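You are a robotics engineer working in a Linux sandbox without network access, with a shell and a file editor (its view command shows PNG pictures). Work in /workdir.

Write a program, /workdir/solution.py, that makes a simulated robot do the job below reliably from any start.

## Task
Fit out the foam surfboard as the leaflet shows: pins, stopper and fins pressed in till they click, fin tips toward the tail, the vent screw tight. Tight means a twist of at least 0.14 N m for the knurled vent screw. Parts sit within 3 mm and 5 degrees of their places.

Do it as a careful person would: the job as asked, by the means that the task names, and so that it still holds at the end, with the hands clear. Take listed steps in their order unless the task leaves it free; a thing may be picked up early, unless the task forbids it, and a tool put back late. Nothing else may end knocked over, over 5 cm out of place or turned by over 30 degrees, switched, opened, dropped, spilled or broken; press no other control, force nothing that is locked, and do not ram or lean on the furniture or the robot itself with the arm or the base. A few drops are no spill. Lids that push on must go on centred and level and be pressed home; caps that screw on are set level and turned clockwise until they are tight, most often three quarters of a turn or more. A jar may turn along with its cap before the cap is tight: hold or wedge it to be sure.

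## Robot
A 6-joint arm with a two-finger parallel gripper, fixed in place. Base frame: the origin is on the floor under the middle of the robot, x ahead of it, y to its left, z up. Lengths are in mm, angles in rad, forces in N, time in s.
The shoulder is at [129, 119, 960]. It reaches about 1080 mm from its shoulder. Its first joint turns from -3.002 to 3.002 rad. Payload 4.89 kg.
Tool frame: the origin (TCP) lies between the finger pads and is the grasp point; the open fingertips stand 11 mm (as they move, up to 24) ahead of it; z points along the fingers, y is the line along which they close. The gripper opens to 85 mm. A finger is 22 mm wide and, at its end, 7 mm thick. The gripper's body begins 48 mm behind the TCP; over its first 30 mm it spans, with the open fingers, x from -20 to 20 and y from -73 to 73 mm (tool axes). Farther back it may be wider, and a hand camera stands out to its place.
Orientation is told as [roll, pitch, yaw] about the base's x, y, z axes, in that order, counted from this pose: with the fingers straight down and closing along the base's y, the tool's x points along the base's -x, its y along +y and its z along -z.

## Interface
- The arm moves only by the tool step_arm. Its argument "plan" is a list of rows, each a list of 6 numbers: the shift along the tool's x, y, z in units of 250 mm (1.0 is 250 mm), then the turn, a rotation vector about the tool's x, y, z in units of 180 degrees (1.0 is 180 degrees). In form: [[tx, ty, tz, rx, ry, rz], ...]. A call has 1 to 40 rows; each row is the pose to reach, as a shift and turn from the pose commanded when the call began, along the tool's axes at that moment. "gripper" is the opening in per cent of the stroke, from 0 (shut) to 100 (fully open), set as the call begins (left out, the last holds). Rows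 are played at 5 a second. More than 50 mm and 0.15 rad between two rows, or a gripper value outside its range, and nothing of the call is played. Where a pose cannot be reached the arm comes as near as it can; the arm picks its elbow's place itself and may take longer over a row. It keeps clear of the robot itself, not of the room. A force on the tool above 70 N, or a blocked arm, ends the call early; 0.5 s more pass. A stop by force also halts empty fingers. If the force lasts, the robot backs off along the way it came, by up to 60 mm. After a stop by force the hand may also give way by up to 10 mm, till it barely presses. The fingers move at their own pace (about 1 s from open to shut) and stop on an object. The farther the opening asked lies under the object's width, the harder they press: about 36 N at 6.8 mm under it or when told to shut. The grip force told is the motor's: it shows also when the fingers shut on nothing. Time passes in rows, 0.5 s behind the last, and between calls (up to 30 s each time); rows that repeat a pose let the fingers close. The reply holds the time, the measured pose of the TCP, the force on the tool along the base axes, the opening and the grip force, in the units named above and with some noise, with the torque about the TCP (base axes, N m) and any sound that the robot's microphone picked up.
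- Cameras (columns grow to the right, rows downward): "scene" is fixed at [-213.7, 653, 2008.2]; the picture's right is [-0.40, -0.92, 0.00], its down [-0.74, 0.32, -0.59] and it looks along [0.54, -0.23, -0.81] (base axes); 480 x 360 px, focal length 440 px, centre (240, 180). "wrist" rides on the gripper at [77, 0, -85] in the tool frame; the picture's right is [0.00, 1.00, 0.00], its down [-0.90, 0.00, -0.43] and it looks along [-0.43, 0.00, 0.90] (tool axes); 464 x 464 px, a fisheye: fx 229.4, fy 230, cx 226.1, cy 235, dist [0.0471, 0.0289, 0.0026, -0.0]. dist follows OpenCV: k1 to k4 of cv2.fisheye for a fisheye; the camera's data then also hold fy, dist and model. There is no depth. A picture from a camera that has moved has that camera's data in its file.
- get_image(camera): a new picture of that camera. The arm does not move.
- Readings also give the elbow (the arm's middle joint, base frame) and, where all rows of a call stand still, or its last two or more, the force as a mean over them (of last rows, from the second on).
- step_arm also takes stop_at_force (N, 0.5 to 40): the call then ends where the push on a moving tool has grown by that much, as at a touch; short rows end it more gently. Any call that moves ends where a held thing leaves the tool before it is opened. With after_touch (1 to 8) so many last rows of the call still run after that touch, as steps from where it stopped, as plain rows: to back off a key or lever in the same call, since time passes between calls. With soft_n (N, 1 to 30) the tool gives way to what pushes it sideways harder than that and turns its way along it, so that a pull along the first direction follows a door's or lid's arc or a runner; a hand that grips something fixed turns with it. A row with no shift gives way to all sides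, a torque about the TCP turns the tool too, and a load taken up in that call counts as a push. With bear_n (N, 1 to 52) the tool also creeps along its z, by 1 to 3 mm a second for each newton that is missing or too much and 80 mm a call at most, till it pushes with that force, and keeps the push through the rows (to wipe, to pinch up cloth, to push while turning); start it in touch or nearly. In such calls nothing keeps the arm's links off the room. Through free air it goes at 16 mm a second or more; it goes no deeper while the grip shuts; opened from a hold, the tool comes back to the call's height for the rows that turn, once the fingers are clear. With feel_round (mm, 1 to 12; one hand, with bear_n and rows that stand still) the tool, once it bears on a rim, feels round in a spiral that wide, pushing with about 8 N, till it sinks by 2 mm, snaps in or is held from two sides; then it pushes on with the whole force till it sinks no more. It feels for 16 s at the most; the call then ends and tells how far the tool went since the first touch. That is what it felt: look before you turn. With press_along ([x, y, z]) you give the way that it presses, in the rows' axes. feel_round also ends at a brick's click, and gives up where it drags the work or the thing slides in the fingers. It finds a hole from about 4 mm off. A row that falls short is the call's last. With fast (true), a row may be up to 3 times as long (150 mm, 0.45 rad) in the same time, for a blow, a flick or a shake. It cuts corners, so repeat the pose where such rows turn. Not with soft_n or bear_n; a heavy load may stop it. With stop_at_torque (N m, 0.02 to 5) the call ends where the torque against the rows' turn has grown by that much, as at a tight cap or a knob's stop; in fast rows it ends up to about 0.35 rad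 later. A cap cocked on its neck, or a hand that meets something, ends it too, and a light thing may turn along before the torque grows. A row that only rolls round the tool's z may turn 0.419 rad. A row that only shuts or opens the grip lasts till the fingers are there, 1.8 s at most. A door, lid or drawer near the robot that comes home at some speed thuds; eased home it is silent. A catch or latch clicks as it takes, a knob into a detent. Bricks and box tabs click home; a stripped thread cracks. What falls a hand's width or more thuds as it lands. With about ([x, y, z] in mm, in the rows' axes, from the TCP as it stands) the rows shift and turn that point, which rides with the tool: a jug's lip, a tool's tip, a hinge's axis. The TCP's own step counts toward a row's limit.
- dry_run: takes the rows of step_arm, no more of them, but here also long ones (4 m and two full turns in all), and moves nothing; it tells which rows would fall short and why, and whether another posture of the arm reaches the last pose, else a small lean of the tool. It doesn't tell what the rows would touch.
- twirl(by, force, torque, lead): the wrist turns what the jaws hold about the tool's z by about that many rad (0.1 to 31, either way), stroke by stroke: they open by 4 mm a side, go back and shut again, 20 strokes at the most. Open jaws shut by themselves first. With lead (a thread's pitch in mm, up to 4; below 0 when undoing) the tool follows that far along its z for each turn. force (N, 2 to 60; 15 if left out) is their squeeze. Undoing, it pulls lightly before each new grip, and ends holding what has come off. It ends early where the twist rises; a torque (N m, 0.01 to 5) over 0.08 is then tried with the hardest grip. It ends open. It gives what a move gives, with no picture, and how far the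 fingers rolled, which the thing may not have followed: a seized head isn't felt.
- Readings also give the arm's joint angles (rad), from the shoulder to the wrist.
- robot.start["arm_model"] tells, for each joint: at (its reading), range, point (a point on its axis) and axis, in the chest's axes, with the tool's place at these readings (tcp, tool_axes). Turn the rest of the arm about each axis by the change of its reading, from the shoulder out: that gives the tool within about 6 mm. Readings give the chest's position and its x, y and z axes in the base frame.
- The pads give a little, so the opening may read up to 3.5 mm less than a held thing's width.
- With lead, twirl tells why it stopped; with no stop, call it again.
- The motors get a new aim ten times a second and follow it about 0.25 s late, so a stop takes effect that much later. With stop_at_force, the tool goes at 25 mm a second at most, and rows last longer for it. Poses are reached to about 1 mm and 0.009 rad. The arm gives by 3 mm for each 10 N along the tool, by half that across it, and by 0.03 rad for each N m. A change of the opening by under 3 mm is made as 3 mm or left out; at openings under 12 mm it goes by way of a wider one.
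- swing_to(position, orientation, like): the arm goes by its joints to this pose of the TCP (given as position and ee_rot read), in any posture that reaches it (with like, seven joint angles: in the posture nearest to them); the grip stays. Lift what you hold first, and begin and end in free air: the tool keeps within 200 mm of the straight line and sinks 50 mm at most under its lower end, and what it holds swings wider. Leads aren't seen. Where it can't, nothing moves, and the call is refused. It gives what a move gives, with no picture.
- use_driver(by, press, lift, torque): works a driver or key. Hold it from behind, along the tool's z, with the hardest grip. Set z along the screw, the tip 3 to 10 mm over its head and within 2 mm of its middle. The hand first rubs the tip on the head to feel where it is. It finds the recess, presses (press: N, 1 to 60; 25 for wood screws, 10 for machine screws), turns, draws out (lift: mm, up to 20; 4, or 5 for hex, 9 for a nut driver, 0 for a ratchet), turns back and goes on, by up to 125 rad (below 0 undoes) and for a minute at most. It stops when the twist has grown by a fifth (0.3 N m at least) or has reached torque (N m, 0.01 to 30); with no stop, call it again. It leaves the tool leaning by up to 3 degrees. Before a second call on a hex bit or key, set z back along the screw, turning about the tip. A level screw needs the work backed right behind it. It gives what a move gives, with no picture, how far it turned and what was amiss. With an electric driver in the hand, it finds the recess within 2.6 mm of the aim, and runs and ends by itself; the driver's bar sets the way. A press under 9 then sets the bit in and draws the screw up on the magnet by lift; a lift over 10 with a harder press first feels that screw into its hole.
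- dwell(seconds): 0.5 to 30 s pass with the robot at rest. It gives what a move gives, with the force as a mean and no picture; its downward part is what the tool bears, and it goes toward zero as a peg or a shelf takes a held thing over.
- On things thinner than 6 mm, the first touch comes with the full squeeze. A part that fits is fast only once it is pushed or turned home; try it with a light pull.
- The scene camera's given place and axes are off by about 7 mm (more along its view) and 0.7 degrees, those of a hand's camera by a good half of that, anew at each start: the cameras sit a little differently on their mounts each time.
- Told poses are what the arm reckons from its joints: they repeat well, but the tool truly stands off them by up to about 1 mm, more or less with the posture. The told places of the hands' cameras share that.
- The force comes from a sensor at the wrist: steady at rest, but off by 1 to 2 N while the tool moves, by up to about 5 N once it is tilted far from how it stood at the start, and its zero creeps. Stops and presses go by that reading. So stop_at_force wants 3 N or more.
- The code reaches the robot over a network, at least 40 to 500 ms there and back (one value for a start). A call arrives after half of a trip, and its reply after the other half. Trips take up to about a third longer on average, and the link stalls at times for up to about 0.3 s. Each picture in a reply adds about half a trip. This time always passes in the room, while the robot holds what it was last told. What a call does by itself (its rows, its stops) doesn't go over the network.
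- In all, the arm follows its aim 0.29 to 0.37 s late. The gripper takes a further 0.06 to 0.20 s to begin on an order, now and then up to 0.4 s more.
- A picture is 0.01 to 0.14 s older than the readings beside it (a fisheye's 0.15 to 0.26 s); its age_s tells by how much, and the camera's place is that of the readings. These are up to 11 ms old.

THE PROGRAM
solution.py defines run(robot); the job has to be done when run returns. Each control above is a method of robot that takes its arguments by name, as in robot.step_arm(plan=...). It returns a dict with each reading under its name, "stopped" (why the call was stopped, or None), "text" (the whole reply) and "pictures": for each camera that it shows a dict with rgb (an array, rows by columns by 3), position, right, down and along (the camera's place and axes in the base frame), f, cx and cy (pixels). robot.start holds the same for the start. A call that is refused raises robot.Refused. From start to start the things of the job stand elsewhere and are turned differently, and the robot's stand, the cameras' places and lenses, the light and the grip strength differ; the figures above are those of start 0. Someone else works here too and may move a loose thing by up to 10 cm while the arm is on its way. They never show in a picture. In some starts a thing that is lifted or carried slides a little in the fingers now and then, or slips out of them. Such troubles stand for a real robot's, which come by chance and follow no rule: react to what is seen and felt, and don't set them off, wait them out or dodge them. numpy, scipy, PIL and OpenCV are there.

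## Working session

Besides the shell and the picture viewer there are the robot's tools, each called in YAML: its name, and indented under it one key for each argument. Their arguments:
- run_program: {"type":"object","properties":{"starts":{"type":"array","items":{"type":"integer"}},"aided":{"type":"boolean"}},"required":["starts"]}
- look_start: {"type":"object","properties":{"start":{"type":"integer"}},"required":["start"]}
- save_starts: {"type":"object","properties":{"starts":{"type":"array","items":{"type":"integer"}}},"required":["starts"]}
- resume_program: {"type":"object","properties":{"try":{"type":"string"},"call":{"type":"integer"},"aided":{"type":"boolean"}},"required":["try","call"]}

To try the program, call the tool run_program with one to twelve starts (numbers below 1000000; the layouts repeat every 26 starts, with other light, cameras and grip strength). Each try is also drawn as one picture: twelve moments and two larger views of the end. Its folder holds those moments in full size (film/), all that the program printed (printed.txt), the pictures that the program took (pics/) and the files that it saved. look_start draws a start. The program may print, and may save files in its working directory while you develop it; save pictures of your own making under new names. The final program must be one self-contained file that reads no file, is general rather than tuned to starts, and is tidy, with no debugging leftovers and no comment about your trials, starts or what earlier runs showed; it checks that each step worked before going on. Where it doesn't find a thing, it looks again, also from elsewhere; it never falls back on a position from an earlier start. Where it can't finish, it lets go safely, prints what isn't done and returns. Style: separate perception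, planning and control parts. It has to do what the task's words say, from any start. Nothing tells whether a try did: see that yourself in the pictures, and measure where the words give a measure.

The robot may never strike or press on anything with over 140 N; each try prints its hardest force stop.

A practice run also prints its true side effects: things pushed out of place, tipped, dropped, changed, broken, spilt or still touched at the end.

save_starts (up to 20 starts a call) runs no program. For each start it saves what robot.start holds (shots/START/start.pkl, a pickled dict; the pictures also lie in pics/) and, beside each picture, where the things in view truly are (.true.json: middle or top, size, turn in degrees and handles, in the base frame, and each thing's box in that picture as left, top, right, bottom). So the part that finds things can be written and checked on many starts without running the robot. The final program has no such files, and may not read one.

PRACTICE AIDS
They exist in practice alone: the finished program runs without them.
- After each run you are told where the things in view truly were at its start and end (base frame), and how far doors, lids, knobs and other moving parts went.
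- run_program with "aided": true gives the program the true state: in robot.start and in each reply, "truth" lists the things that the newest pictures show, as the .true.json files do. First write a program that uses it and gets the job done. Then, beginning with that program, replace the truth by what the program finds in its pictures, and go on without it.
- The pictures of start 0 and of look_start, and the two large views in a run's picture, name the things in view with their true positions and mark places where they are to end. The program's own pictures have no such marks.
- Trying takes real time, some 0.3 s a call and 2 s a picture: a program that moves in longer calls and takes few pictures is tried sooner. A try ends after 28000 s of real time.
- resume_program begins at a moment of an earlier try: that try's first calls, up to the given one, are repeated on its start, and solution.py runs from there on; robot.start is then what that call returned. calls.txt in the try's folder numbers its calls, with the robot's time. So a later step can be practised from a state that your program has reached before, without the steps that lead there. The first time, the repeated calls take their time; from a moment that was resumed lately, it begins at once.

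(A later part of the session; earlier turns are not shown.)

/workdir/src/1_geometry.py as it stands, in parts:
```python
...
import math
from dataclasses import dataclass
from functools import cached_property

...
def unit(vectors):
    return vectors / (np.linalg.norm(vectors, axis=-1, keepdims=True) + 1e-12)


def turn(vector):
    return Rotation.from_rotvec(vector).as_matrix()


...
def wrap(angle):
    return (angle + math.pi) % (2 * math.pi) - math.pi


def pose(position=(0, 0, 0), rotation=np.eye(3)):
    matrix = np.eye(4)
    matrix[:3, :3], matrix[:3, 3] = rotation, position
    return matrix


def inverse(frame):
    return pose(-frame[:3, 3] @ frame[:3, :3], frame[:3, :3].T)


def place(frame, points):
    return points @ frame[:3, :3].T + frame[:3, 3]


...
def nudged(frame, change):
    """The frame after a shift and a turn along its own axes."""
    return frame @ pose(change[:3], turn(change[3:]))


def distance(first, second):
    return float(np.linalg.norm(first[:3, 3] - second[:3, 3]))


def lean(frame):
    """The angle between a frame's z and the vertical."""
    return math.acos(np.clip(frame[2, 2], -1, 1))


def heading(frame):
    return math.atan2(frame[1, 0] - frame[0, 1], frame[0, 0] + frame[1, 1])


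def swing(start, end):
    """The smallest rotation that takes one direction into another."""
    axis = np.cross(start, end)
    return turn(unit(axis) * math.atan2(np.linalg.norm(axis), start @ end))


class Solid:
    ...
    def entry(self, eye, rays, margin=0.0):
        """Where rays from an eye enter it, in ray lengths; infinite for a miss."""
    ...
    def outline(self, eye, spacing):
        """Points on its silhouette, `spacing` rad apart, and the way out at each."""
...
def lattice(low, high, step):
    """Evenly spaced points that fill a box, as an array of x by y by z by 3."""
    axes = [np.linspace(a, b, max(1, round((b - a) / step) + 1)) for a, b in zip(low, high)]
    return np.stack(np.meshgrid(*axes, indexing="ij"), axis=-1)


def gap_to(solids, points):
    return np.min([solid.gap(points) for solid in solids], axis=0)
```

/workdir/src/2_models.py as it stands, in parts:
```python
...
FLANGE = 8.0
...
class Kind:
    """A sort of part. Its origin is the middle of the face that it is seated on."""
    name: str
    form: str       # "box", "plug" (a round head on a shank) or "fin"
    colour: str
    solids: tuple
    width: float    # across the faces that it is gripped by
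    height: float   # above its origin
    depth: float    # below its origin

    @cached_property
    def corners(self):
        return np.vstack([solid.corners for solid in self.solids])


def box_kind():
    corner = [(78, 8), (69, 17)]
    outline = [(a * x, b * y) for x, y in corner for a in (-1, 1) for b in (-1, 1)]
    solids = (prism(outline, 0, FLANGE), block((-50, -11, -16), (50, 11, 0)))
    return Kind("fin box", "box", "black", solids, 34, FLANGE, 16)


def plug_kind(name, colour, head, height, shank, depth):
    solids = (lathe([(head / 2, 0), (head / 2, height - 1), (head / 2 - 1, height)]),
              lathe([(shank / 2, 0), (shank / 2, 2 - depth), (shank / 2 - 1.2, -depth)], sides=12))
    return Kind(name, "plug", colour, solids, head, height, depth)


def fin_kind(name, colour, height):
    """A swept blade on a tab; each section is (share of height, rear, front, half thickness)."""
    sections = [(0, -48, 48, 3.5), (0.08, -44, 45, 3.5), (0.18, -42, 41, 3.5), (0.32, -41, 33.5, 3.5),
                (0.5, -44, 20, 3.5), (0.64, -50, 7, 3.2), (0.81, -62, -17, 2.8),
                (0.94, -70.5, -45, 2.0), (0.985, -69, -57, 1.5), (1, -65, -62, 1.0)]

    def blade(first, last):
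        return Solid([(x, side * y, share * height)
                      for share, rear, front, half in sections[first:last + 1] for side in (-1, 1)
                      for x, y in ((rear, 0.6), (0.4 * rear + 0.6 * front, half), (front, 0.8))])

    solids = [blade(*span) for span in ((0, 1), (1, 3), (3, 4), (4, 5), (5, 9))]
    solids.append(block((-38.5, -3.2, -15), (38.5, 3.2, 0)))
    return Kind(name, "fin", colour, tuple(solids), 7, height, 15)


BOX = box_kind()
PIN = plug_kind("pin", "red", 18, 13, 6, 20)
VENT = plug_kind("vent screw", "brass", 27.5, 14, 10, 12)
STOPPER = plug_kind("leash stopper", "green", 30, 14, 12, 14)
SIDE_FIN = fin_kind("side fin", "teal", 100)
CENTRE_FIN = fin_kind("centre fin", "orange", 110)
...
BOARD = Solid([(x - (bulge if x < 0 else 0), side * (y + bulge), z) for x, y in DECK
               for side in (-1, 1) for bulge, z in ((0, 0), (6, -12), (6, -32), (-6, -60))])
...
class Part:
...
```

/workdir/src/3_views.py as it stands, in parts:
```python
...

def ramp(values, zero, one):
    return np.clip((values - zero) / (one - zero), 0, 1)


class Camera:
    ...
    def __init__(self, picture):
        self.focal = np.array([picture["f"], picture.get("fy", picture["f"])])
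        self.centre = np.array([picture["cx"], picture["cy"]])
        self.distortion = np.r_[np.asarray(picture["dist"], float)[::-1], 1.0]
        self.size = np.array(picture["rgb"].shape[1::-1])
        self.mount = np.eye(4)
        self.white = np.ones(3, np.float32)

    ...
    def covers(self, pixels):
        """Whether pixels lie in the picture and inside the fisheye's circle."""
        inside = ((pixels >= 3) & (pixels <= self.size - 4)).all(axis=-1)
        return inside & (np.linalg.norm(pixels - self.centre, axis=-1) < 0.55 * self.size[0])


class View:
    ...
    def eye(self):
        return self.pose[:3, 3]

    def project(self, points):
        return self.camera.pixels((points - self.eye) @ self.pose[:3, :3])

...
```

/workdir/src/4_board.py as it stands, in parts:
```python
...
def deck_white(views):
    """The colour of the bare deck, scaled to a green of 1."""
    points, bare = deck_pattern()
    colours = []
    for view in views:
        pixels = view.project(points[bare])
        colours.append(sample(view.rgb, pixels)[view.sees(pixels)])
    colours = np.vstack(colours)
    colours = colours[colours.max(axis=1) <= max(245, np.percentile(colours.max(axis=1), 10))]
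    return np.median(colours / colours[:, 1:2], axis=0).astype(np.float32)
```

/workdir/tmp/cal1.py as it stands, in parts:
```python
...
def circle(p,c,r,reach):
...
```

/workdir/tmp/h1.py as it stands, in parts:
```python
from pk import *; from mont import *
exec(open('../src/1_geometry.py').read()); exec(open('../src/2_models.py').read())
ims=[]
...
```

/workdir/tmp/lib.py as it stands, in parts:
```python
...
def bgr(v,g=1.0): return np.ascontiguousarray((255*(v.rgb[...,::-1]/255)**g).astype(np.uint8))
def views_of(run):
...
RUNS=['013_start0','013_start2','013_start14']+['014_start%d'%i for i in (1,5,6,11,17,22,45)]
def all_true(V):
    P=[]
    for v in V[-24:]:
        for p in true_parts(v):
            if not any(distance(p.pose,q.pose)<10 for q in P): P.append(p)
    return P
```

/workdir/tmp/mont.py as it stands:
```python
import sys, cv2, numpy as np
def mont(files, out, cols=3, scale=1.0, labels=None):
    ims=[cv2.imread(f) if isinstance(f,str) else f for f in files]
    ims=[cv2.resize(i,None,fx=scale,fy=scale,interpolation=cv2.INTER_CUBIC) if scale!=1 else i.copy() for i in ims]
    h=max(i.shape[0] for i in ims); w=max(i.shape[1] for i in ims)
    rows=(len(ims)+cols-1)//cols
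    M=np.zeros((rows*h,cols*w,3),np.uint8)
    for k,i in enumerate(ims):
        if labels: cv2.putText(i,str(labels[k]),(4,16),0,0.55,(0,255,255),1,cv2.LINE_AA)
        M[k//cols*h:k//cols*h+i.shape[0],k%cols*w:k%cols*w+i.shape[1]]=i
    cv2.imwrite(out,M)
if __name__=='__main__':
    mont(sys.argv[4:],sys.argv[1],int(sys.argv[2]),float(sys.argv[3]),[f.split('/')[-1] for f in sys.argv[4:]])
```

View /workdir/tmp/m1.png

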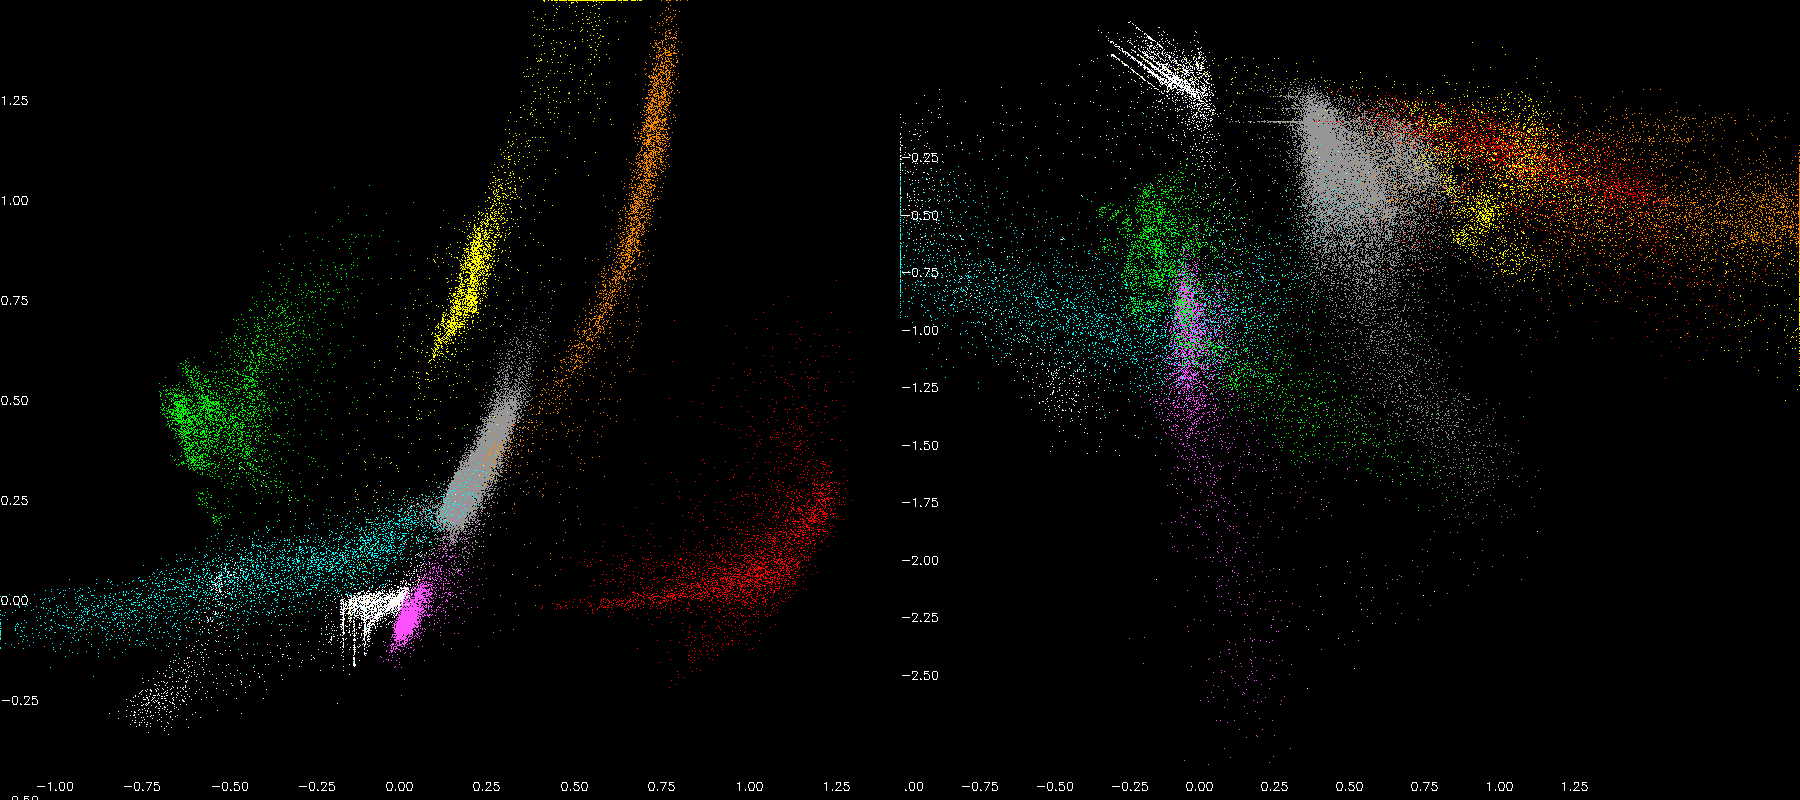

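```bash
cd /workdir/src && python3 - <<'E'
import re
s=open('3_views.py').read()
a=s.index('    @cached_property\n    def clear(self):')
s=s[:a]+'''    def depths(self, solids=()):
        """For each pixel, how far the view is free of the hand and of these solids."""
        width, height = self.camera.size
        pixels = lattice((1.5, 1.5), (width - 2.5, height - 2.5), 4).transpose(1, 0, 2)
        rays = self.rays(pixels)
        depth = np.where(self.camera.covers(pixels), FAR, 0)
        for solid, margin in [(s, 2.0) for s in self.hand] + [(s, 0.0) for s in solids]:
            depth = np.minimum(depth, solid.entry(self.eye, rays, margin))
        return cv2.resize(depth.astype(np.float32), (width, height), interpolation=cv2.INTER_NEAREST)

    @cached_property
    def clear(self):
        """1 where the picture shows the room, 0 where it shows the hand or nothing."""
        return (self.depths() == FAR).astype(np.float32)

    def sees(self, pixels):
        return sample(self.clear, pixels) > 0.9

    def likeness(self, colour):
        if colour not in self.maps:
            white = self.camera.white
            balanced = np.minimum(cv2.GaussianBlur(self.rgb, (0, 0), 0.7) / white, 255 / white.max())
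            self.maps[colour] = colour_likeness(balanced, colour).astype(np.float32)
        return self.maps[colour]


def sample(image, pixels):
    """The image's values at any array of pixel positions."""
    flat = pixels.reshape(-1, 2)
    count = len(flat)
    rows = np.zeros((count // 512 + 1, 512, 2), np.float32)
    rows.reshape(-1, 2)[:count] = flat
    values = cv2.remap(image, rows, None, cv2.INTER_LINEAR)
    return values.reshape(-1, *image.shape[2:])[:count].reshape(pixels.shape[:-1] + image.shape[2:])


def colour_likeness(rgb, colour):
    """From 0 to 1: how much each pixel looks like a part's colour; the deck is (1, 1, 1)."""
    red, green, blue = np.moveaxis(np.log(rgb + 0.035), -1, 0)
    warm, yellow = red - green, green - blue
    if colour == "red":
        return ramp(warm - yellow, 0.15, 0.4) * ramp(warm, 0.25, 0.45)
    if colour == "brass":
        return (ramp(yellow - 1.5 * warm, 0.15, 0.35) * ramp(warm, -0.15, -0.03)
                * ramp(warm - 0.3 * yellow, 0.28, 0.15))
    if colour == "orange":
        return (ramp(warm - 0.33 * np.minimum(yellow, 0.8), 0.17, 0.28)
                * ramp(warm - yellow, 0.6, 0.35))
    if colour == "green":
        return ramp(warm, -0.03, -0.15) * ramp(yellow, 0.08, 0.22)
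    if colour == "teal":
        return ramp(warm, -0.03, -0.2) * ramp(yellow, 0.4, 0.28) * ramp(yellow, -0.24, -0.14)
    return ramp(rgb.max(axis=-1), 0.62, 0.48) * ramp(warm + yellow, 0.38, 0.2) * ramp(warm, -0.25, -0.12)


'''
s=s.replace("def ramp(values","FAR = 5000.0\n\n\ndef ramp(values").replace("self.white = np.ones(3, np.float32)","self.white = np.full(3, 220, np.float32)")
open('3_views.py','w').write(s)
s=open('4_board.py').read()
s=s.replace('"""The colour of the bare deck, scaled to a green of 1."""','"""The colour of the bare deck; its hue is taken where the picture is not burnt out."""')
s=s.replace('''    colours = colours[colours.max(axis=1) <= max(245, np.percentile(colours.max(axis=1), 10))]
    return np.median(colours / colours[:, 1:2], axis=0).astype(np.float32)''','''    peaks = colours.max(axis=1)
    sound = colours[peaks <= max(245, np.percentile(peaks, 10))]
    return (np.median(sound / sound[:, 2:], axis=0) * np.median(colours[:, 2])).astype(np.float32)''')
open('4_board.py','w').write(s)
s=open('2_models.py').read()
s=s.replace('''    depth: float    # below its origin
''','''    depth: float    # below its origin
    rests: tuple    # the tilts that it can lie at, as rotation vectors; upright first
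''')
s=s.replace('''    return Kind("fin box", "box", "black", solids, 34, FLANGE, 16)''','''    rests = (0 * X, 1.22 * X, math.pi * X)
    return Kind("fin box", "box", "black", solids, 34, FLANGE, 16, rests)''')
s=s.replace('''    return Kind(name, "plug", colour, solids, head, height, depth)''','''    leaning = math.atan2(depth, (head - shank) / 2 + 1.2)
    rests = (0 * Y, leaning * Y, math.pi / 2 * Y, math.pi * Y)
    return Kind(name, "plug", colour, solids, head, height, depth, rests)''')
s=s.replace('''    return Kind(name, "fin", colour, tuple(solids), 7, height, 15)''','''    rests = (0 * X, math.pi / 2 * X, -math.pi / 2 * X)
    return Kind(name, "fin", colour, tuple(solids), 7, height, 15, rests)''')
open('2_models.py','w').write(s)
E
cat > 5_parts.py <<'E'
# =============================================================================
# Perception: the parts
# =============================================================================

GOOD_FIT = 0.55


@dataclass
class Fit:
    pose: np.ndarray
    quality: float  # the share of the visible outline that lies on edges of the right colour
    seen: int       # how many points of the outline were in sight

    @property
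    def good(self):
        return self.quality > GOOD_FIT and self.seen >= 12


def visible_outline(part, view, others):
    """The points of a part's silhouette that nothing hides, and the way out at each in the picture."""
    solids = part.solids
    points, ways = [], []
    for solid in solids:
        rim, way = solid.outline(view.eye, 2.0 / view.camera.focal[0])
        free = np.ones(len(rim), bool)
        for other in solids:
            if other is not solid:
                free &= np.isinf(other.entry(view.eye, rim + 0.5 * way - view.eye, 0.3))
        points.append(rim[free])
        ways.append(way[free])
    points, ways = np.vstack(points), np.vstack(ways)
    pixels = view.project(points)
    free = view.camera.covers(pixels)
    for other in view.hand + list(others):
        free &= other.entry(view.eye, points - view.eye, 1.0) > 0.995
    return points[free], unit(view.project(points + 0.2 * ways) - pixels)[free]


def find_edges(view, colour, pixels, ways, reach):
    """Along each way: how many pixels off the part's colour ends, and how clearly it does."""
    offsets = np.arange(-reach - 3, reach + 3.1, 0.5)
    lines = pixels[:, None] + ways[:, None] * offsets[:, None]
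    across = (ways @ [[0, 1], [-1, 0]])[:, None]
    colours = sum(sample(view.rgb, lines + k * across) for k in (-1, 0, 1)) / 3
    slope = ndimage.gaussian_filter1d(colours, 1.4, axis=1, order=1)
    contrast = np.linalg.norm(slope / (colours.mean(axis=1, keepdims=True) + 15), axis=-1)[:, 6:-6]
    like = ndimage.uniform_filter1d(sample(view.likeness(colour), lines), 3, axis=1)
    ending = np.clip(like[:, 2:-10] - like[:, 10:-2], 0, 1)
    offsets = offsets[6:-6]
    best = (contrast * (ending + 0.05) * (1 - 0.4 * (offsets / reach) ** 2))[:, 1:-1].argmax(axis=1) + 1
    rows = np.arange(len(best))
    before, peak, after = (contrast[rows, best + k] for k in (-1, 0, 1))
    refined = np.clip(0.5 * (after - before) / np.maximum(2 * peak - before - after, 1e-6), -1, 1)
    return offsets[best] + 0.5 * refined, ramp(ending[rows, best], 0.05, 0.5) * ramp(peak, 0.005, 0.03)


def fit_part(part, views, slack, others=(), reaches=(7, 5, 3, 2, 2)):
    """Move a part's model onto its outline in the views.

    `slack` says how far it may be from where it is thought to be: three shifts
    and three turns, along its own axes.
    """
    slack = np.asarray(slack, float)
    change = np.zeros(6)
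    for reach in reaches:
        current = Part(part.kind, nudged(part.pose, change))
        probes = [nudged(part.pose, change + step) @ inverse(current.pose) for step in np.eye(6) * 1e-3]
        rows = []
        for view in views:
            points, ways = visible_outline(current, view, others)
            if len(points):
                pixels = view.project(points)
                slopes = [((view.project(place(probe, points)) - pixels) * ways).sum(axis=1) * 1e3
                          for probe in probes]
                rows.append(np.column_stack([*slopes, *find_edges(view, part.kind.colour, pixels, ways, reach)]))
        if not rows:
            return Fit(part.pose, 0.0, 0)
        rows = np.vstack(rows)
        slopes, offsets, clarity = rows[:, :6], rows[:, 6], rows[:, 7]
        step = np.zeros(6)
        for scale in (reach, reach / 2, reach / 3, reach / 3):
            weights = clarity / (1 + ((offsets - slopes @ step) / scale) ** 2)
            step = np.linalg.solve(slopes.T * weights @ slopes + np.diag(slack ** -2.0),
                                   slopes.T @ (weights * offsets) - change / slack ** 2)
        change += step
    quality = np.mean(clarity * ramp(np.abs(offsets - slopes @ step), 1.6, 0.8))
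    return Fit(nudged(part.pose, change), float(quality), len(offsets))


def slack_of(kind, shift, tilt, spin):
    return np.array([shift, shift, shift, tilt, tilt, 1e-4 if kind.form == "plug" else spin])


def levelled(kind, frame):
    """The pose at the nearest tilt that the part can rest at, if it is close to one."""
    up = frame[2, :3]
    ups = np.array([turn(rest)[2] for rest in kind.rests])
    if kind.form == "plug":
        ups = ups[:, 2:] * Z + np.abs(ups[:, :1]) * unit(up * (1, 1, 0))
    elif kind.form == "box":
        ups = np.vstack([ups, ups * (1, -1, 1)])
    nearest = ups[(ups @ up).argmax()]
    if nearest @ up < math.cos(0.15 if kind.form == "plug" else 0.06):
        return frame
    return frame @ pose(rotation=swing(nearest, up))


class ColourVolume:
    """A stretch of space with what several views show of each of its cells."""

    def __init__(self, views, low, high, step, solids):
        self.views, self.solids, self.step = views, solids, step
        counts = np.ceil(np.subtract(high, low) / step)
        self.cells = lattice(low, low + counts * step, step).astype(np.float32)
        self.pixels = [view.project(self.cells).astype(np.float32) for view in views]
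        self.visible = [np.linalg.norm(self.cells - view.eye, axis=-1) < sample(view.depths(solids), pixels) + 4
                        for view, pixels in zip(views, self.pixels)]

    def likeness(self, colour):
        total = sum(sample(view.likeness(colour), pixels) * visible
                    for view, pixels, visible in zip(self.views, self.pixels, self.visible))
        return (total / np.maximum(sum(self.visible), 2)) ** 2

    def guesses(self, kind, rests):
        """Poses at which the part's shape stands out in its colour, the likeliest first."""
        points = lattice(kind.corners.min(axis=0) - 12, kind.corners.max(axis=0) + 12, 2).reshape(-1, 3)
        points = np.random.default_rng(0).permutation(points)
        gaps = gap_to(kind.solids, points)
        inside, outside = points[gaps < -1][:70], points[(gaps > 4) & (gaps < 9)][:70]
        middle = inside.mean(axis=0)
        border = math.ceil(np.linalg.norm(outside - middle, axis=1).max() / self.step) + 1
        likeness = self.likeness(kind.colour)
        seeds = np.argwhere(likeness > 0.3)
        seeds = seeds[::len(seeds) // 40000 + 1]
        if not len(seeds):
            return []
        likeness = np.pad(likeness, border)
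        strides = np.array(likeness.strides) // likeness.itemsize
        starts = (seeds + border) @ strides

        def mean_at(body, rotation):
            offsets = np.rint((body - middle) @ rotation.T / self.step).astype(int) @ strides
            return likeness.ravel()[starts[:, None] + offsets].mean(axis=1)

        found = []
        for rest in rests:
            round_about_z = kind.form == "plug" and abs(turn(rest)[2, 2]) > 0.99
            count = 1 if round_about_z else 18 if kind.form == "plug" else 48
            rotations = [turn(Z * k * 2 * math.pi / count) @ turn(rest) for k in range(count)]
            scores = np.array([mean_at(inside, r) - 0.7 * mean_at(outside, r) for r in rotations])
            best, which = scores.max(axis=0), scores.argmax(axis=0)
            while best.max() > 0.12:
                index = best.argmax()
                rotation, centre = rotations[which[index]], self.cells[tuple(seeds[index])]
                found.append((best[index], pose(centre - rotation @ middle, rotation)))
                best[np.linalg.norm(seeds - seeds[index], axis=1) * self.step < 18] = 0
        return [frame for _, frame in sorted(found, key=lambda item: -item[0])]

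    def parts(self, kind, rests, known, wanted):
        """Up to `wanted` parts of a kind that are not among the known ones, the best fits first."""
        found = []
        for guess in self.guesses(kind, rests)[:4 * wanted + 5 * len(rests)]:
            if any(overlap(Part(kind, guess), part) for part in known):
                continue
            fit = fit_part(Part(kind, guess), self.views, slack_of(kind, 8, 0.1, 0.2), self.solids)
            if fit.quality > 0.6 * GOOD_FIT:
                level = levelled(kind, fit.pose)
                fit = fit_part(Part(kind, level), self.views, slack_of(kind, 4, 1e-3, 0.05), self.solids, (3, 2, 2))
            if fit.good:
                found.append((fit.quality, Part(kind, fit.pose)))
        parts = []
        for _, part in sorted(found, key=lambda item: -item[0]):
            if not any(overlap(part, other) for other in parts + list(known)):
                parts.append(part)
        return parts[:wanted]


def overlap(part, other):
    """Whether two parts of one kind are so close that they must be the same."""
    cores = [place(p.pose, Z * p.kind.height / 2) for p in (part, other)]
    return part.kind is other.kind and (
        min(gap_to(other.solids, cores[0]), gap_to(part.solids, cores[1])) < 3)


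E
cd ../tmp && cat >> lib.py <<'E'
def rewhite(V):
    c=[v for v in V if 'measure_board' in v.meta['tag']][-8:]; w=deck_white(c)
    for v in V: v.camera.white=w
    return V
def overlay(v,parts,k=2,g=0.8,others=(),crop=None):
    im=cv2.resize(bgr(v,g),None,fx=k,fy=k,interpolation=cv2.INTER_CUBIC); U=[]
    for p in parts:
        P,_=visible_outline(p,v,others); U+=list(v.project(place(p.pose,p.kind.corners))*k)
        for uv in (v.project(P)+.5)*k-.5: cv2.circle(im,(int(round(uv[0])),int(round(uv[1]))),0 if k<3 else 1,(0,255,0) if p.kind.colour not in('green','teal') else (255,0,255),-1)
    if crop:
        c=(np.min(U,0)+np.max(U,0))/2; im=cv2.getRectSubPix(im,(crop,crop),(float(round(c[0])),float(round(c[1]))))
    return im
E
cat > p1.py <<'E'
from lib import *
for r in RUNS:
    V=rewhite(views_of(r)); P=all_true(V); V=V[-24:]; out=[]; t=time.time()
    for views,lo,hi,kinds in ((V[:4],(-130,150,-100),(210,470,10),((BOX,3),(SIDE_FIN,2),(CENTRE_FIN,1))),(V[4:8],(-130,-470,-100),(210,-150,-20),((PIN,6),(VENT,1),(STOPPER,1)))):
        vol=ColourVolume(views,np.array(lo),hi,4,[BOARD])
        for k,n in kinds:
            F=vol.parts(k,k.rests[:1],[],n); E=[]
            for f in F:
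                q=min([p for p in P if p.kind is k],key=lambda p:distance(p.pose,f.pose)); ft=fit_part(f,views,slack_of(k,1,1e-3,.01),[BOARD],(2,))
                E.append([*(f.position-q.position),math.degrees(wrap(2*(heading(f.pose)-heading(q.pose)))/2) if k.form!='plug' else 0,math.degrees(lean(f.pose)),ft.quality])
            E=np.array(E).reshape(-1,6)
            out.append('%s %d/%d '%(k.colour,len(F),n)+('e%s q%.2f'%(' '.join('%.1f'%x for x in E[np.abs(E).argmax(0),range(6)][:5]),E[:,5].min()) if len(F) else ''))
    print(r,'%.0fs'%(time.time()-t),' | '.join(out))
E
python3 p1.py
```

```text
013_start0 5s black 3/3 e-0.8 -1.2 -0.9 0.5 0.0 q0.99 | teal 0/2  | orange 1/1 e1.2 -1.0 -0.0 -0.2 0.0 q0.74 | red 6/6 e-1.3 -0.8 -1.0 0.0 0.0 q0.99 | brass 1/1 e0.7 0.0 -1.2 0.0 10.8 q0.89 | green 1/1 e-0.1 -0.8 -0.5 0.0 0.0 q1.00
013_start2 5s black 3/3 e-0.6 -1.8 0.5 -0.5 0.0 q0.97 | teal 0/2  | orange 1/1 e-0.0 -1.9 1.7 0.1 0.0 q0.70 | red 6/6 e-1.2 -2.0 1.1 0.0 0.0 q0.99 | brass 1/1 e-0.8 -1.9 1.6 0.0 0.0 q0.96 | green 1/1 e-1.1 -2.1 0.8 0.0 0.0 q1.00
013_start14 5s black 3/3 e-0.8 1.5 -0.7 0.2 4.1 q0.95 | teal 0/2  | orange 1/1 e0.1 1.4 -0.7 -0.0 0.0 q0.78 | red 6/6 e-0.8 1.5 -0.7 0.0 0.0 q0.97 | brass 1/1 e-0.3 0.3 -0.4 0.0 0.0 q0.96 | green 1/1 e-0.9 1.4 -0.1 0.0 0.0 q1.00
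014_start1 5s black 3/3 e-0.6 0.3 -1.2 -0.4 5.6 q1.00 | teal 0/2  | orange 1/1 e1.2 -0.2 -1.3 -0.1 0.0 q0.68 | red 6/6 e-1.1 0.4 -2.0 0.0 0.0 q0.98 | brass 1/1 e-0.2 0.1 -0.5 0.0 0.0 q0.92 | green 1/1 e0.2 0.2 -1.6 0.0 0.0 q1.00
014_start5 5s black 3/3 e-0.4 -1.8 -0.5 -0.5 0.0 q1.00 | teal 0/2  | orange 1/1 e0.7 -1.1 -0.5 0.1 0.0 q0.75 | red 6/6 e-0.1 -1.3 0.7 0.0 0.0 q0.97 | brass 1/1 e0.0 -1.7 1.4 0.0 0.0 q0.82 | green 1/1 e-0.1 -1.2 0.5 0.0 0.0 q1.00
014_start6 5s black 3/3 e-0.6 1.8 -1.0 -0.3 0.0 q0.91 | teal 0/2  | orange 1/1 e0.4 1.8 -0.6 0.4 0.0 q0.68 | red 6/6 e0.7 0.6 -0.8 0.0 0.0 q0.99 | brass 1/1 e1.8 0.9 -1.4 0.0 9.5 q0.86 | green 1/1 e-0.3 0.5 -0.5 0.0 0.0 q1.00
014_start11 5s black 3/3 e1.6 0.9 -0.8 0.3 0.0 q0.98 | teal 0/2  | orange 0/1  | red 6/6 e1.0 0.3 0.2 0.0 0.0 q0.99 | brass 1/1 e1.3 0.1 0.2 0.0 0.0 q0.83 | green 1/1 e0.9 0.1 0.1 0.0 0.0 q1.00
014_start17 5s black 3/3 e0.6 -0.7 -1.0 -0.6 0.0 q0.97 | teal 0/2  | orange 1/1 e0.6 -0.4 0.3 -0.0 0.0 q0.75 | red 6/6 e-0.7 -0.7 -0.3 0.0 0.0 q0.97 | brass 1/1 e-0.3 -0.6 1.1 0.0 0.0 q0.87 | green 1/1 e-0.5 -0.8 0.3 0.0 0.0 q1.00
014_start22 5s black 3/3 e-0.9 -1.5 -1.5 -0.4 4.5 q0.96 | teal 0/2  | orange 1/1 e-0.1 -0.3 -0.2 0.4 0.0 q0.73 | red 6/6 e-0.9 -1.3 0.3 0.0 0.0 q0.97 | brass 1/1 e-0.6 -1.4 0.7 0.0 0.0 q0.91 | green 1/1 e-0.8 -0.5 0.5 0.0 0.0 q1.00
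014_start45 5s black 3/3 e0.6 0.7 -1.7 -0.5 4.1 q0.96 | teal 0/2  | orange 1/1 e1.3 -0.1 -0.6 -0.2 0.0 q0.67 | red 6/6 e0.2 0.3 -1.2 0.0 0.0 q0.99 | brass 1/1 e0.0 -0.2 0.9 0.0 0.0 q0.78 | green 1/1 e-0.0 0.0 -0.2 0.0 0.0 q1.00
```

```bash
cd /workdir/tmp && cat > p2.py <<'E'
from lib import *
V=rewhite(views_of('014_start17')); P=[p for p in all_true(V) if p.kind.form=='fin']; V=V[-24:]
ims=[overlay(V[i],P,3,0.8,[BOARD],480) for i in (0,1,2,3,18,19,20,21)]
mont(ims,'m1.png',4)
vol=ColourVolume(V[:4],np.array((-130,150,-100)),(210,470,10),4,[BOARD])
for g in vol.guesses(SIDE_FIN,SIDE_FIN.rests[:1])[:8]:
    f=fit_part(Part(SIDE_FIN,g),V[:4],slack_of(SIDE_FIN,8,.1,.2),[BOARD]); print(g[:3,3].round(),round(heading(g),2),f.pose[:3,3].round(),round(f.quality,2))
for p in P: print(fit_part(p,V[:4],slack_of(SIDE_FIN,8,.1,.2),[BOARD]).quality)
E
python3 p2.py
```

```text
[117. 263. -43.] 0.13 [123. 265. -45.] 0.41
[138. 262. -43.] 0.0 [139. 257. -67.] 0.56
[114. 262. -23.] 0.0 [111. 266. -33.] 0.4
[134. 262. -63.] 0.0 [139. 257. -68.] 0.56
[118. 262. -23.] 3.14 [120. 265. -36.] 0.33
[141. 267. -79.] 0.13 [140. 268. -69.] 0.51
[143. 263. -47.] 3.01 [137. 265. -37.] 0.33
[113. 264. -63.] 0.26 [121. 264. -45.] 0.38
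0.7406504262602989
0.49929634575049553
0.5628937678648342
```

View /workdir/tmp/m1.png

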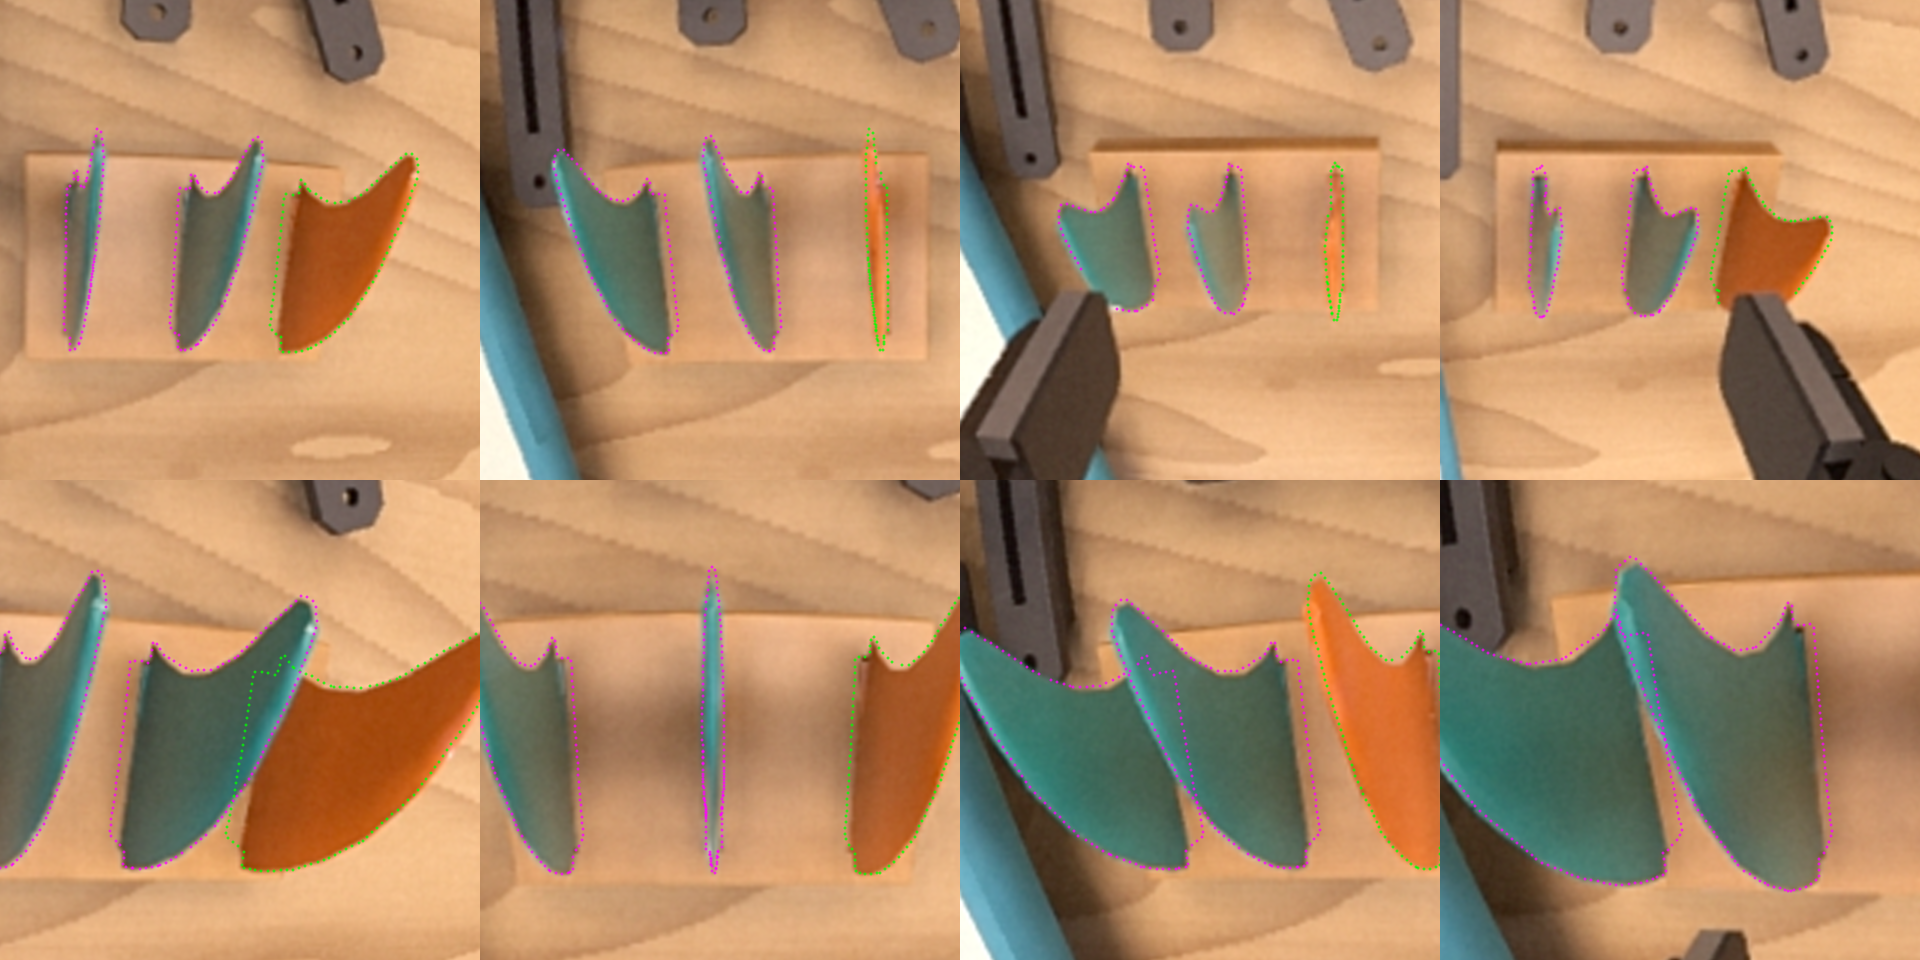

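```bash
cd /workdir/src && python3 - <<'E'
s=open('5_parts.py').read()
s=s.replace('''    free = view.camera.covers(pixels)
    for other in view.hand''','''    free = view.camera.covers(pixels)
    if part.may_be_sunk:
        free &= place(inverse(part.pose), points)[:, 2] > -0.5
    for other in view.hand''')
s=s.replace("current = Part(part.kind, nudged(part.pose, change))","current = replace(part, pose=nudged(part.pose, change))")
a=s.index('def levelled'); b=s.index('class ColourVolume')
s=s[:a]+'''def levelled(kind, frame):
    """The pose at the nearest tilt that the part can rest at."""
    up = frame[2, :3]
    ups = np.array([turn(rest)[2] for rest in kind.rests])
    if kind.form == "plug":
        ups = ups[:, 2:] * Z + np.abs(ups[:, :1]) * unit(up * (1, 1, 0))
    elif kind.form == "box":
        ups = np.vstack([ups, ups * (1, -1, 1)])
    return frame @ pose(rotation=swing(ups[(ups @ up).argmax()], up))


def fit_resting(part, views, others):
    """Fit a part whose tilt is unknown; a tilt that it can rest at is preferred."""
    kind = part.kind
    free = fit_part(part, views, slack_of(kind, 8, 0.1, 0.2), others)
    if free.quality < 0.6 * GOOD_FIT:
        return free
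    level = fit_part(Part(kind, levelled(kind, free.pose)), views, slack_of(kind, 6, 1e-3, 0.1), others, (4, 3, 2, 2))
    return level if level.quality > free.quality - 0.07 else free


'''+s[b:]
a=s.index("        points = lattice(kind.corners.min"); b=s.index("        likeness = self.likeness(kind.colour)")
s=s[:a]+'''        points = lattice(kind.corners.min(axis=0) - 12, kind.corners.max(axis=0) + 12, 2).reshape(-1, 3)
        points = np.random.default_rng(0).permutation(points[points[:, 2] > 0])
        gaps = gap_to(kind.solids, points)
        inside, outside = points[gaps < -1][:70], points[(gaps > 4) & (gaps < 9)][:70]
        middle = inside.mean(axis=0)
        border = math.ceil(np.linalg.norm(outside - middle, axis=1).max() / self.step) + 1
'''+s[b:]
a=s.index("        found = []\n        for guess in self.guesses"); b=s.index("def overlap")
s=s[:a]+'''        found = []
        for guess in self.guesses(kind, rests)[:6 * wanted + 5 * len(rests)]:
            part = Part(kind, guess)
            if not any(overlap(part, other) for other in known + [p for q, p in found if q > 0.9]):
                fit = fit_resting(part, self.views, self.solids)
                if fit.good:
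                    found.append((fit.quality, Part(kind, fit.pose)))
        parts = []
        for _, part in sorted(found, key=lambda item: -item[0]):
            if not any(overlap(part, other) for other in known + parts):
                parts.append(part)
        return parts[:wanted]


'''+s[b:]
s=s.replace("< 3)","< 6)")
open('5_parts.py','w').write(s)
s=open('2_models.py').read()
s=s.replace('''    pose: np.ndarray

    @property
    def position(self):''','''    pose: np.ndarray
    held: bool = False

    @property
    def may_be_sunk(self):
        """Whether what lies below its origin may be hidden in a holder."""
        return not self.held and lean(self.pose) < 0.3

    @property
    def position(self):''')
open('2_models.py','w').write(s)
s=open('1_geometry.py').read()
s=s.replace("import dataclass\n","import dataclass, replace\n"); open('1_geometry.py','w').write(s)
s=open('3_views.py').read()
s=s.replace("return ramp(warm, -0.03, -0.2) * ramp(yellow, 0.4, 0.28) * ramp(yellow, -0.24, -0.14)","return ramp(warm - 0.6 * yellow, -0.03, -0.14) * ramp(yellow, 0.42, 0.3) * ramp(yellow, -0.24, -0.14)")
open('3_views.py','w').write(s)
E
cd ../tmp; sed -i 's/(210,470,10)/(210,470,40)/' p1.py; python3 p1.py | cut -c1-200
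```

```text
013_start0 4s black 3/3 e-0.8 -1.2 -0.9 0.5 0.0 q0.99 | teal 2/2 e0.2 -1.5 -1.1 -0.4 0.0 q0.77 | orange 1/1 e1.5 -1.1 -0.7 -0.4 0.0 q0.89 | red 6/6 e-1.4 -0.8 -1.0 0.0 0.0 q1.00 | brass 1/1 e-0.7 -1.0
013_start2 4s black 3/3 e-0.7 -1.8 0.4 -0.5 0.0 q0.97 | teal 2/2 e0.2 -1.7 0.6 -0.2 0.0 q0.84 | orange 1/1 e0.4 -1.9 0.8 -0.0 0.0 q0.85 | red 6/6 e-1.2 -2.0 1.1 0.0 0.0 q1.00 | brass 1/1 e-0.8 -1.9 1.
013_start14 3s black 3/3 e-0.8 1.1 -0.7 0.2 0.0 q0.96 | teal 2/2 e-0.8 0.6 -0.9 -0.2 0.0 q0.80 | orange 1/1 e0.3 1.1 -1.1 -0.3 0.0 q0.92 | red 6/6 e-0.8 1.5 -0.7 0.0 0.0 q0.99 | brass 1/1 e-0.3 0.3 -0
014_start1 4s black 3/3 e-0.6 0.3 -1.4 -0.4 0.0 q0.99 | teal 2/2 e-1.8 0.7 -2.2 -1.5 2.4 q0.81 | orange 1/1 e1.4 -0.4 -1.8 -0.2 0.0 q0.82 | red 6/6 e-1.1 0.4 -2.0 0.0 0.0 q1.00 | brass 1/1 e-0.2 0.1 -
014_start5 4s black 3/3 e-0.4 -1.8 -0.5 -0.5 0.0 q1.00 | teal 2/2 e1.0 -1.4 -0.6 -0.2 0.0 q0.79 | orange 1/1 e1.1 -1.2 -1.2 -0.1 0.0 q0.88 | red 6/6 e-0.1 -1.3 0.6 0.0 0.0 q1.00 | brass 1/1 e-0.0 -1.7
014_start6 5s black 3/3 e-0.6 1.8 -1.0 -0.3 0.0 q0.91 | teal 2/2 e1.1 1.5 -1.7 -0.2 0.0 q0.79 | orange 1/1 e0.6 1.5 -1.1 0.1 0.0 q0.80 | red 6/6 e0.7 0.6 -0.9 0.0 0.0 q1.00 | brass 1/1 e0.8 0.3 -0.7 0
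014_start11 5s black 3/3 e1.6 0.9 -0.8 0.3 0.0 q0.98 | teal 2/2 e2.0 0.1 -1.0 -0.2 0.0 q0.85 | orange 1/1 e2.3 0.1 -0.8 -0.2 0.0 q0.63 | red 6/6 e1.0 0.3 -0.3 0.0 0.0 q1.00 | brass 1/1 e1.3 0.1 0.3 0.
014_start17 4s black 3/3 e0.6 -0.7 -1.0 -0.6 0.0 q0.97 | teal 2/2 e0.8 -0.5 -0.7 -0.2 0.0 q0.82 | orange 1/1 e0.9 -0.7 -0.3 -0.3 0.0 q0.88 | red 6/6 e-0.7 -0.7 -0.4 0.0 0.0 q1.00 | brass 1/1 e-0.3 -0.
014_start22 5s black 3/3 e-0.9 -1.5 -1.2 -0.4 0.0 q0.96 | teal 2/2 e0.4 -1.1 -1.6 0.1 0.0 q0.83 | orange 1/1 e0.4 -0.3 -1.1 0.3 0.0 q0.86 | red 6/6 e-0.9 -1.3 0.2 0.0 0.0 q1.00 | brass 1/1 e-0.6 -1.4 
014_start45 4s black 3/3 e0.6 0.7 -1.6 -0.5 0.0 q0.96 | teal 2/2 e1.4 -0.1 -1.6 -0.1 0.0 q0.80 | orange 1/1 e1.6 -0.3 -1.4 -0.5 0.0 q0.82 | red 6/6 e0.2 0.3 -1.3 0.0 0.0 q1.00 | brass 1/1 e0.0 -0.2 1.
```

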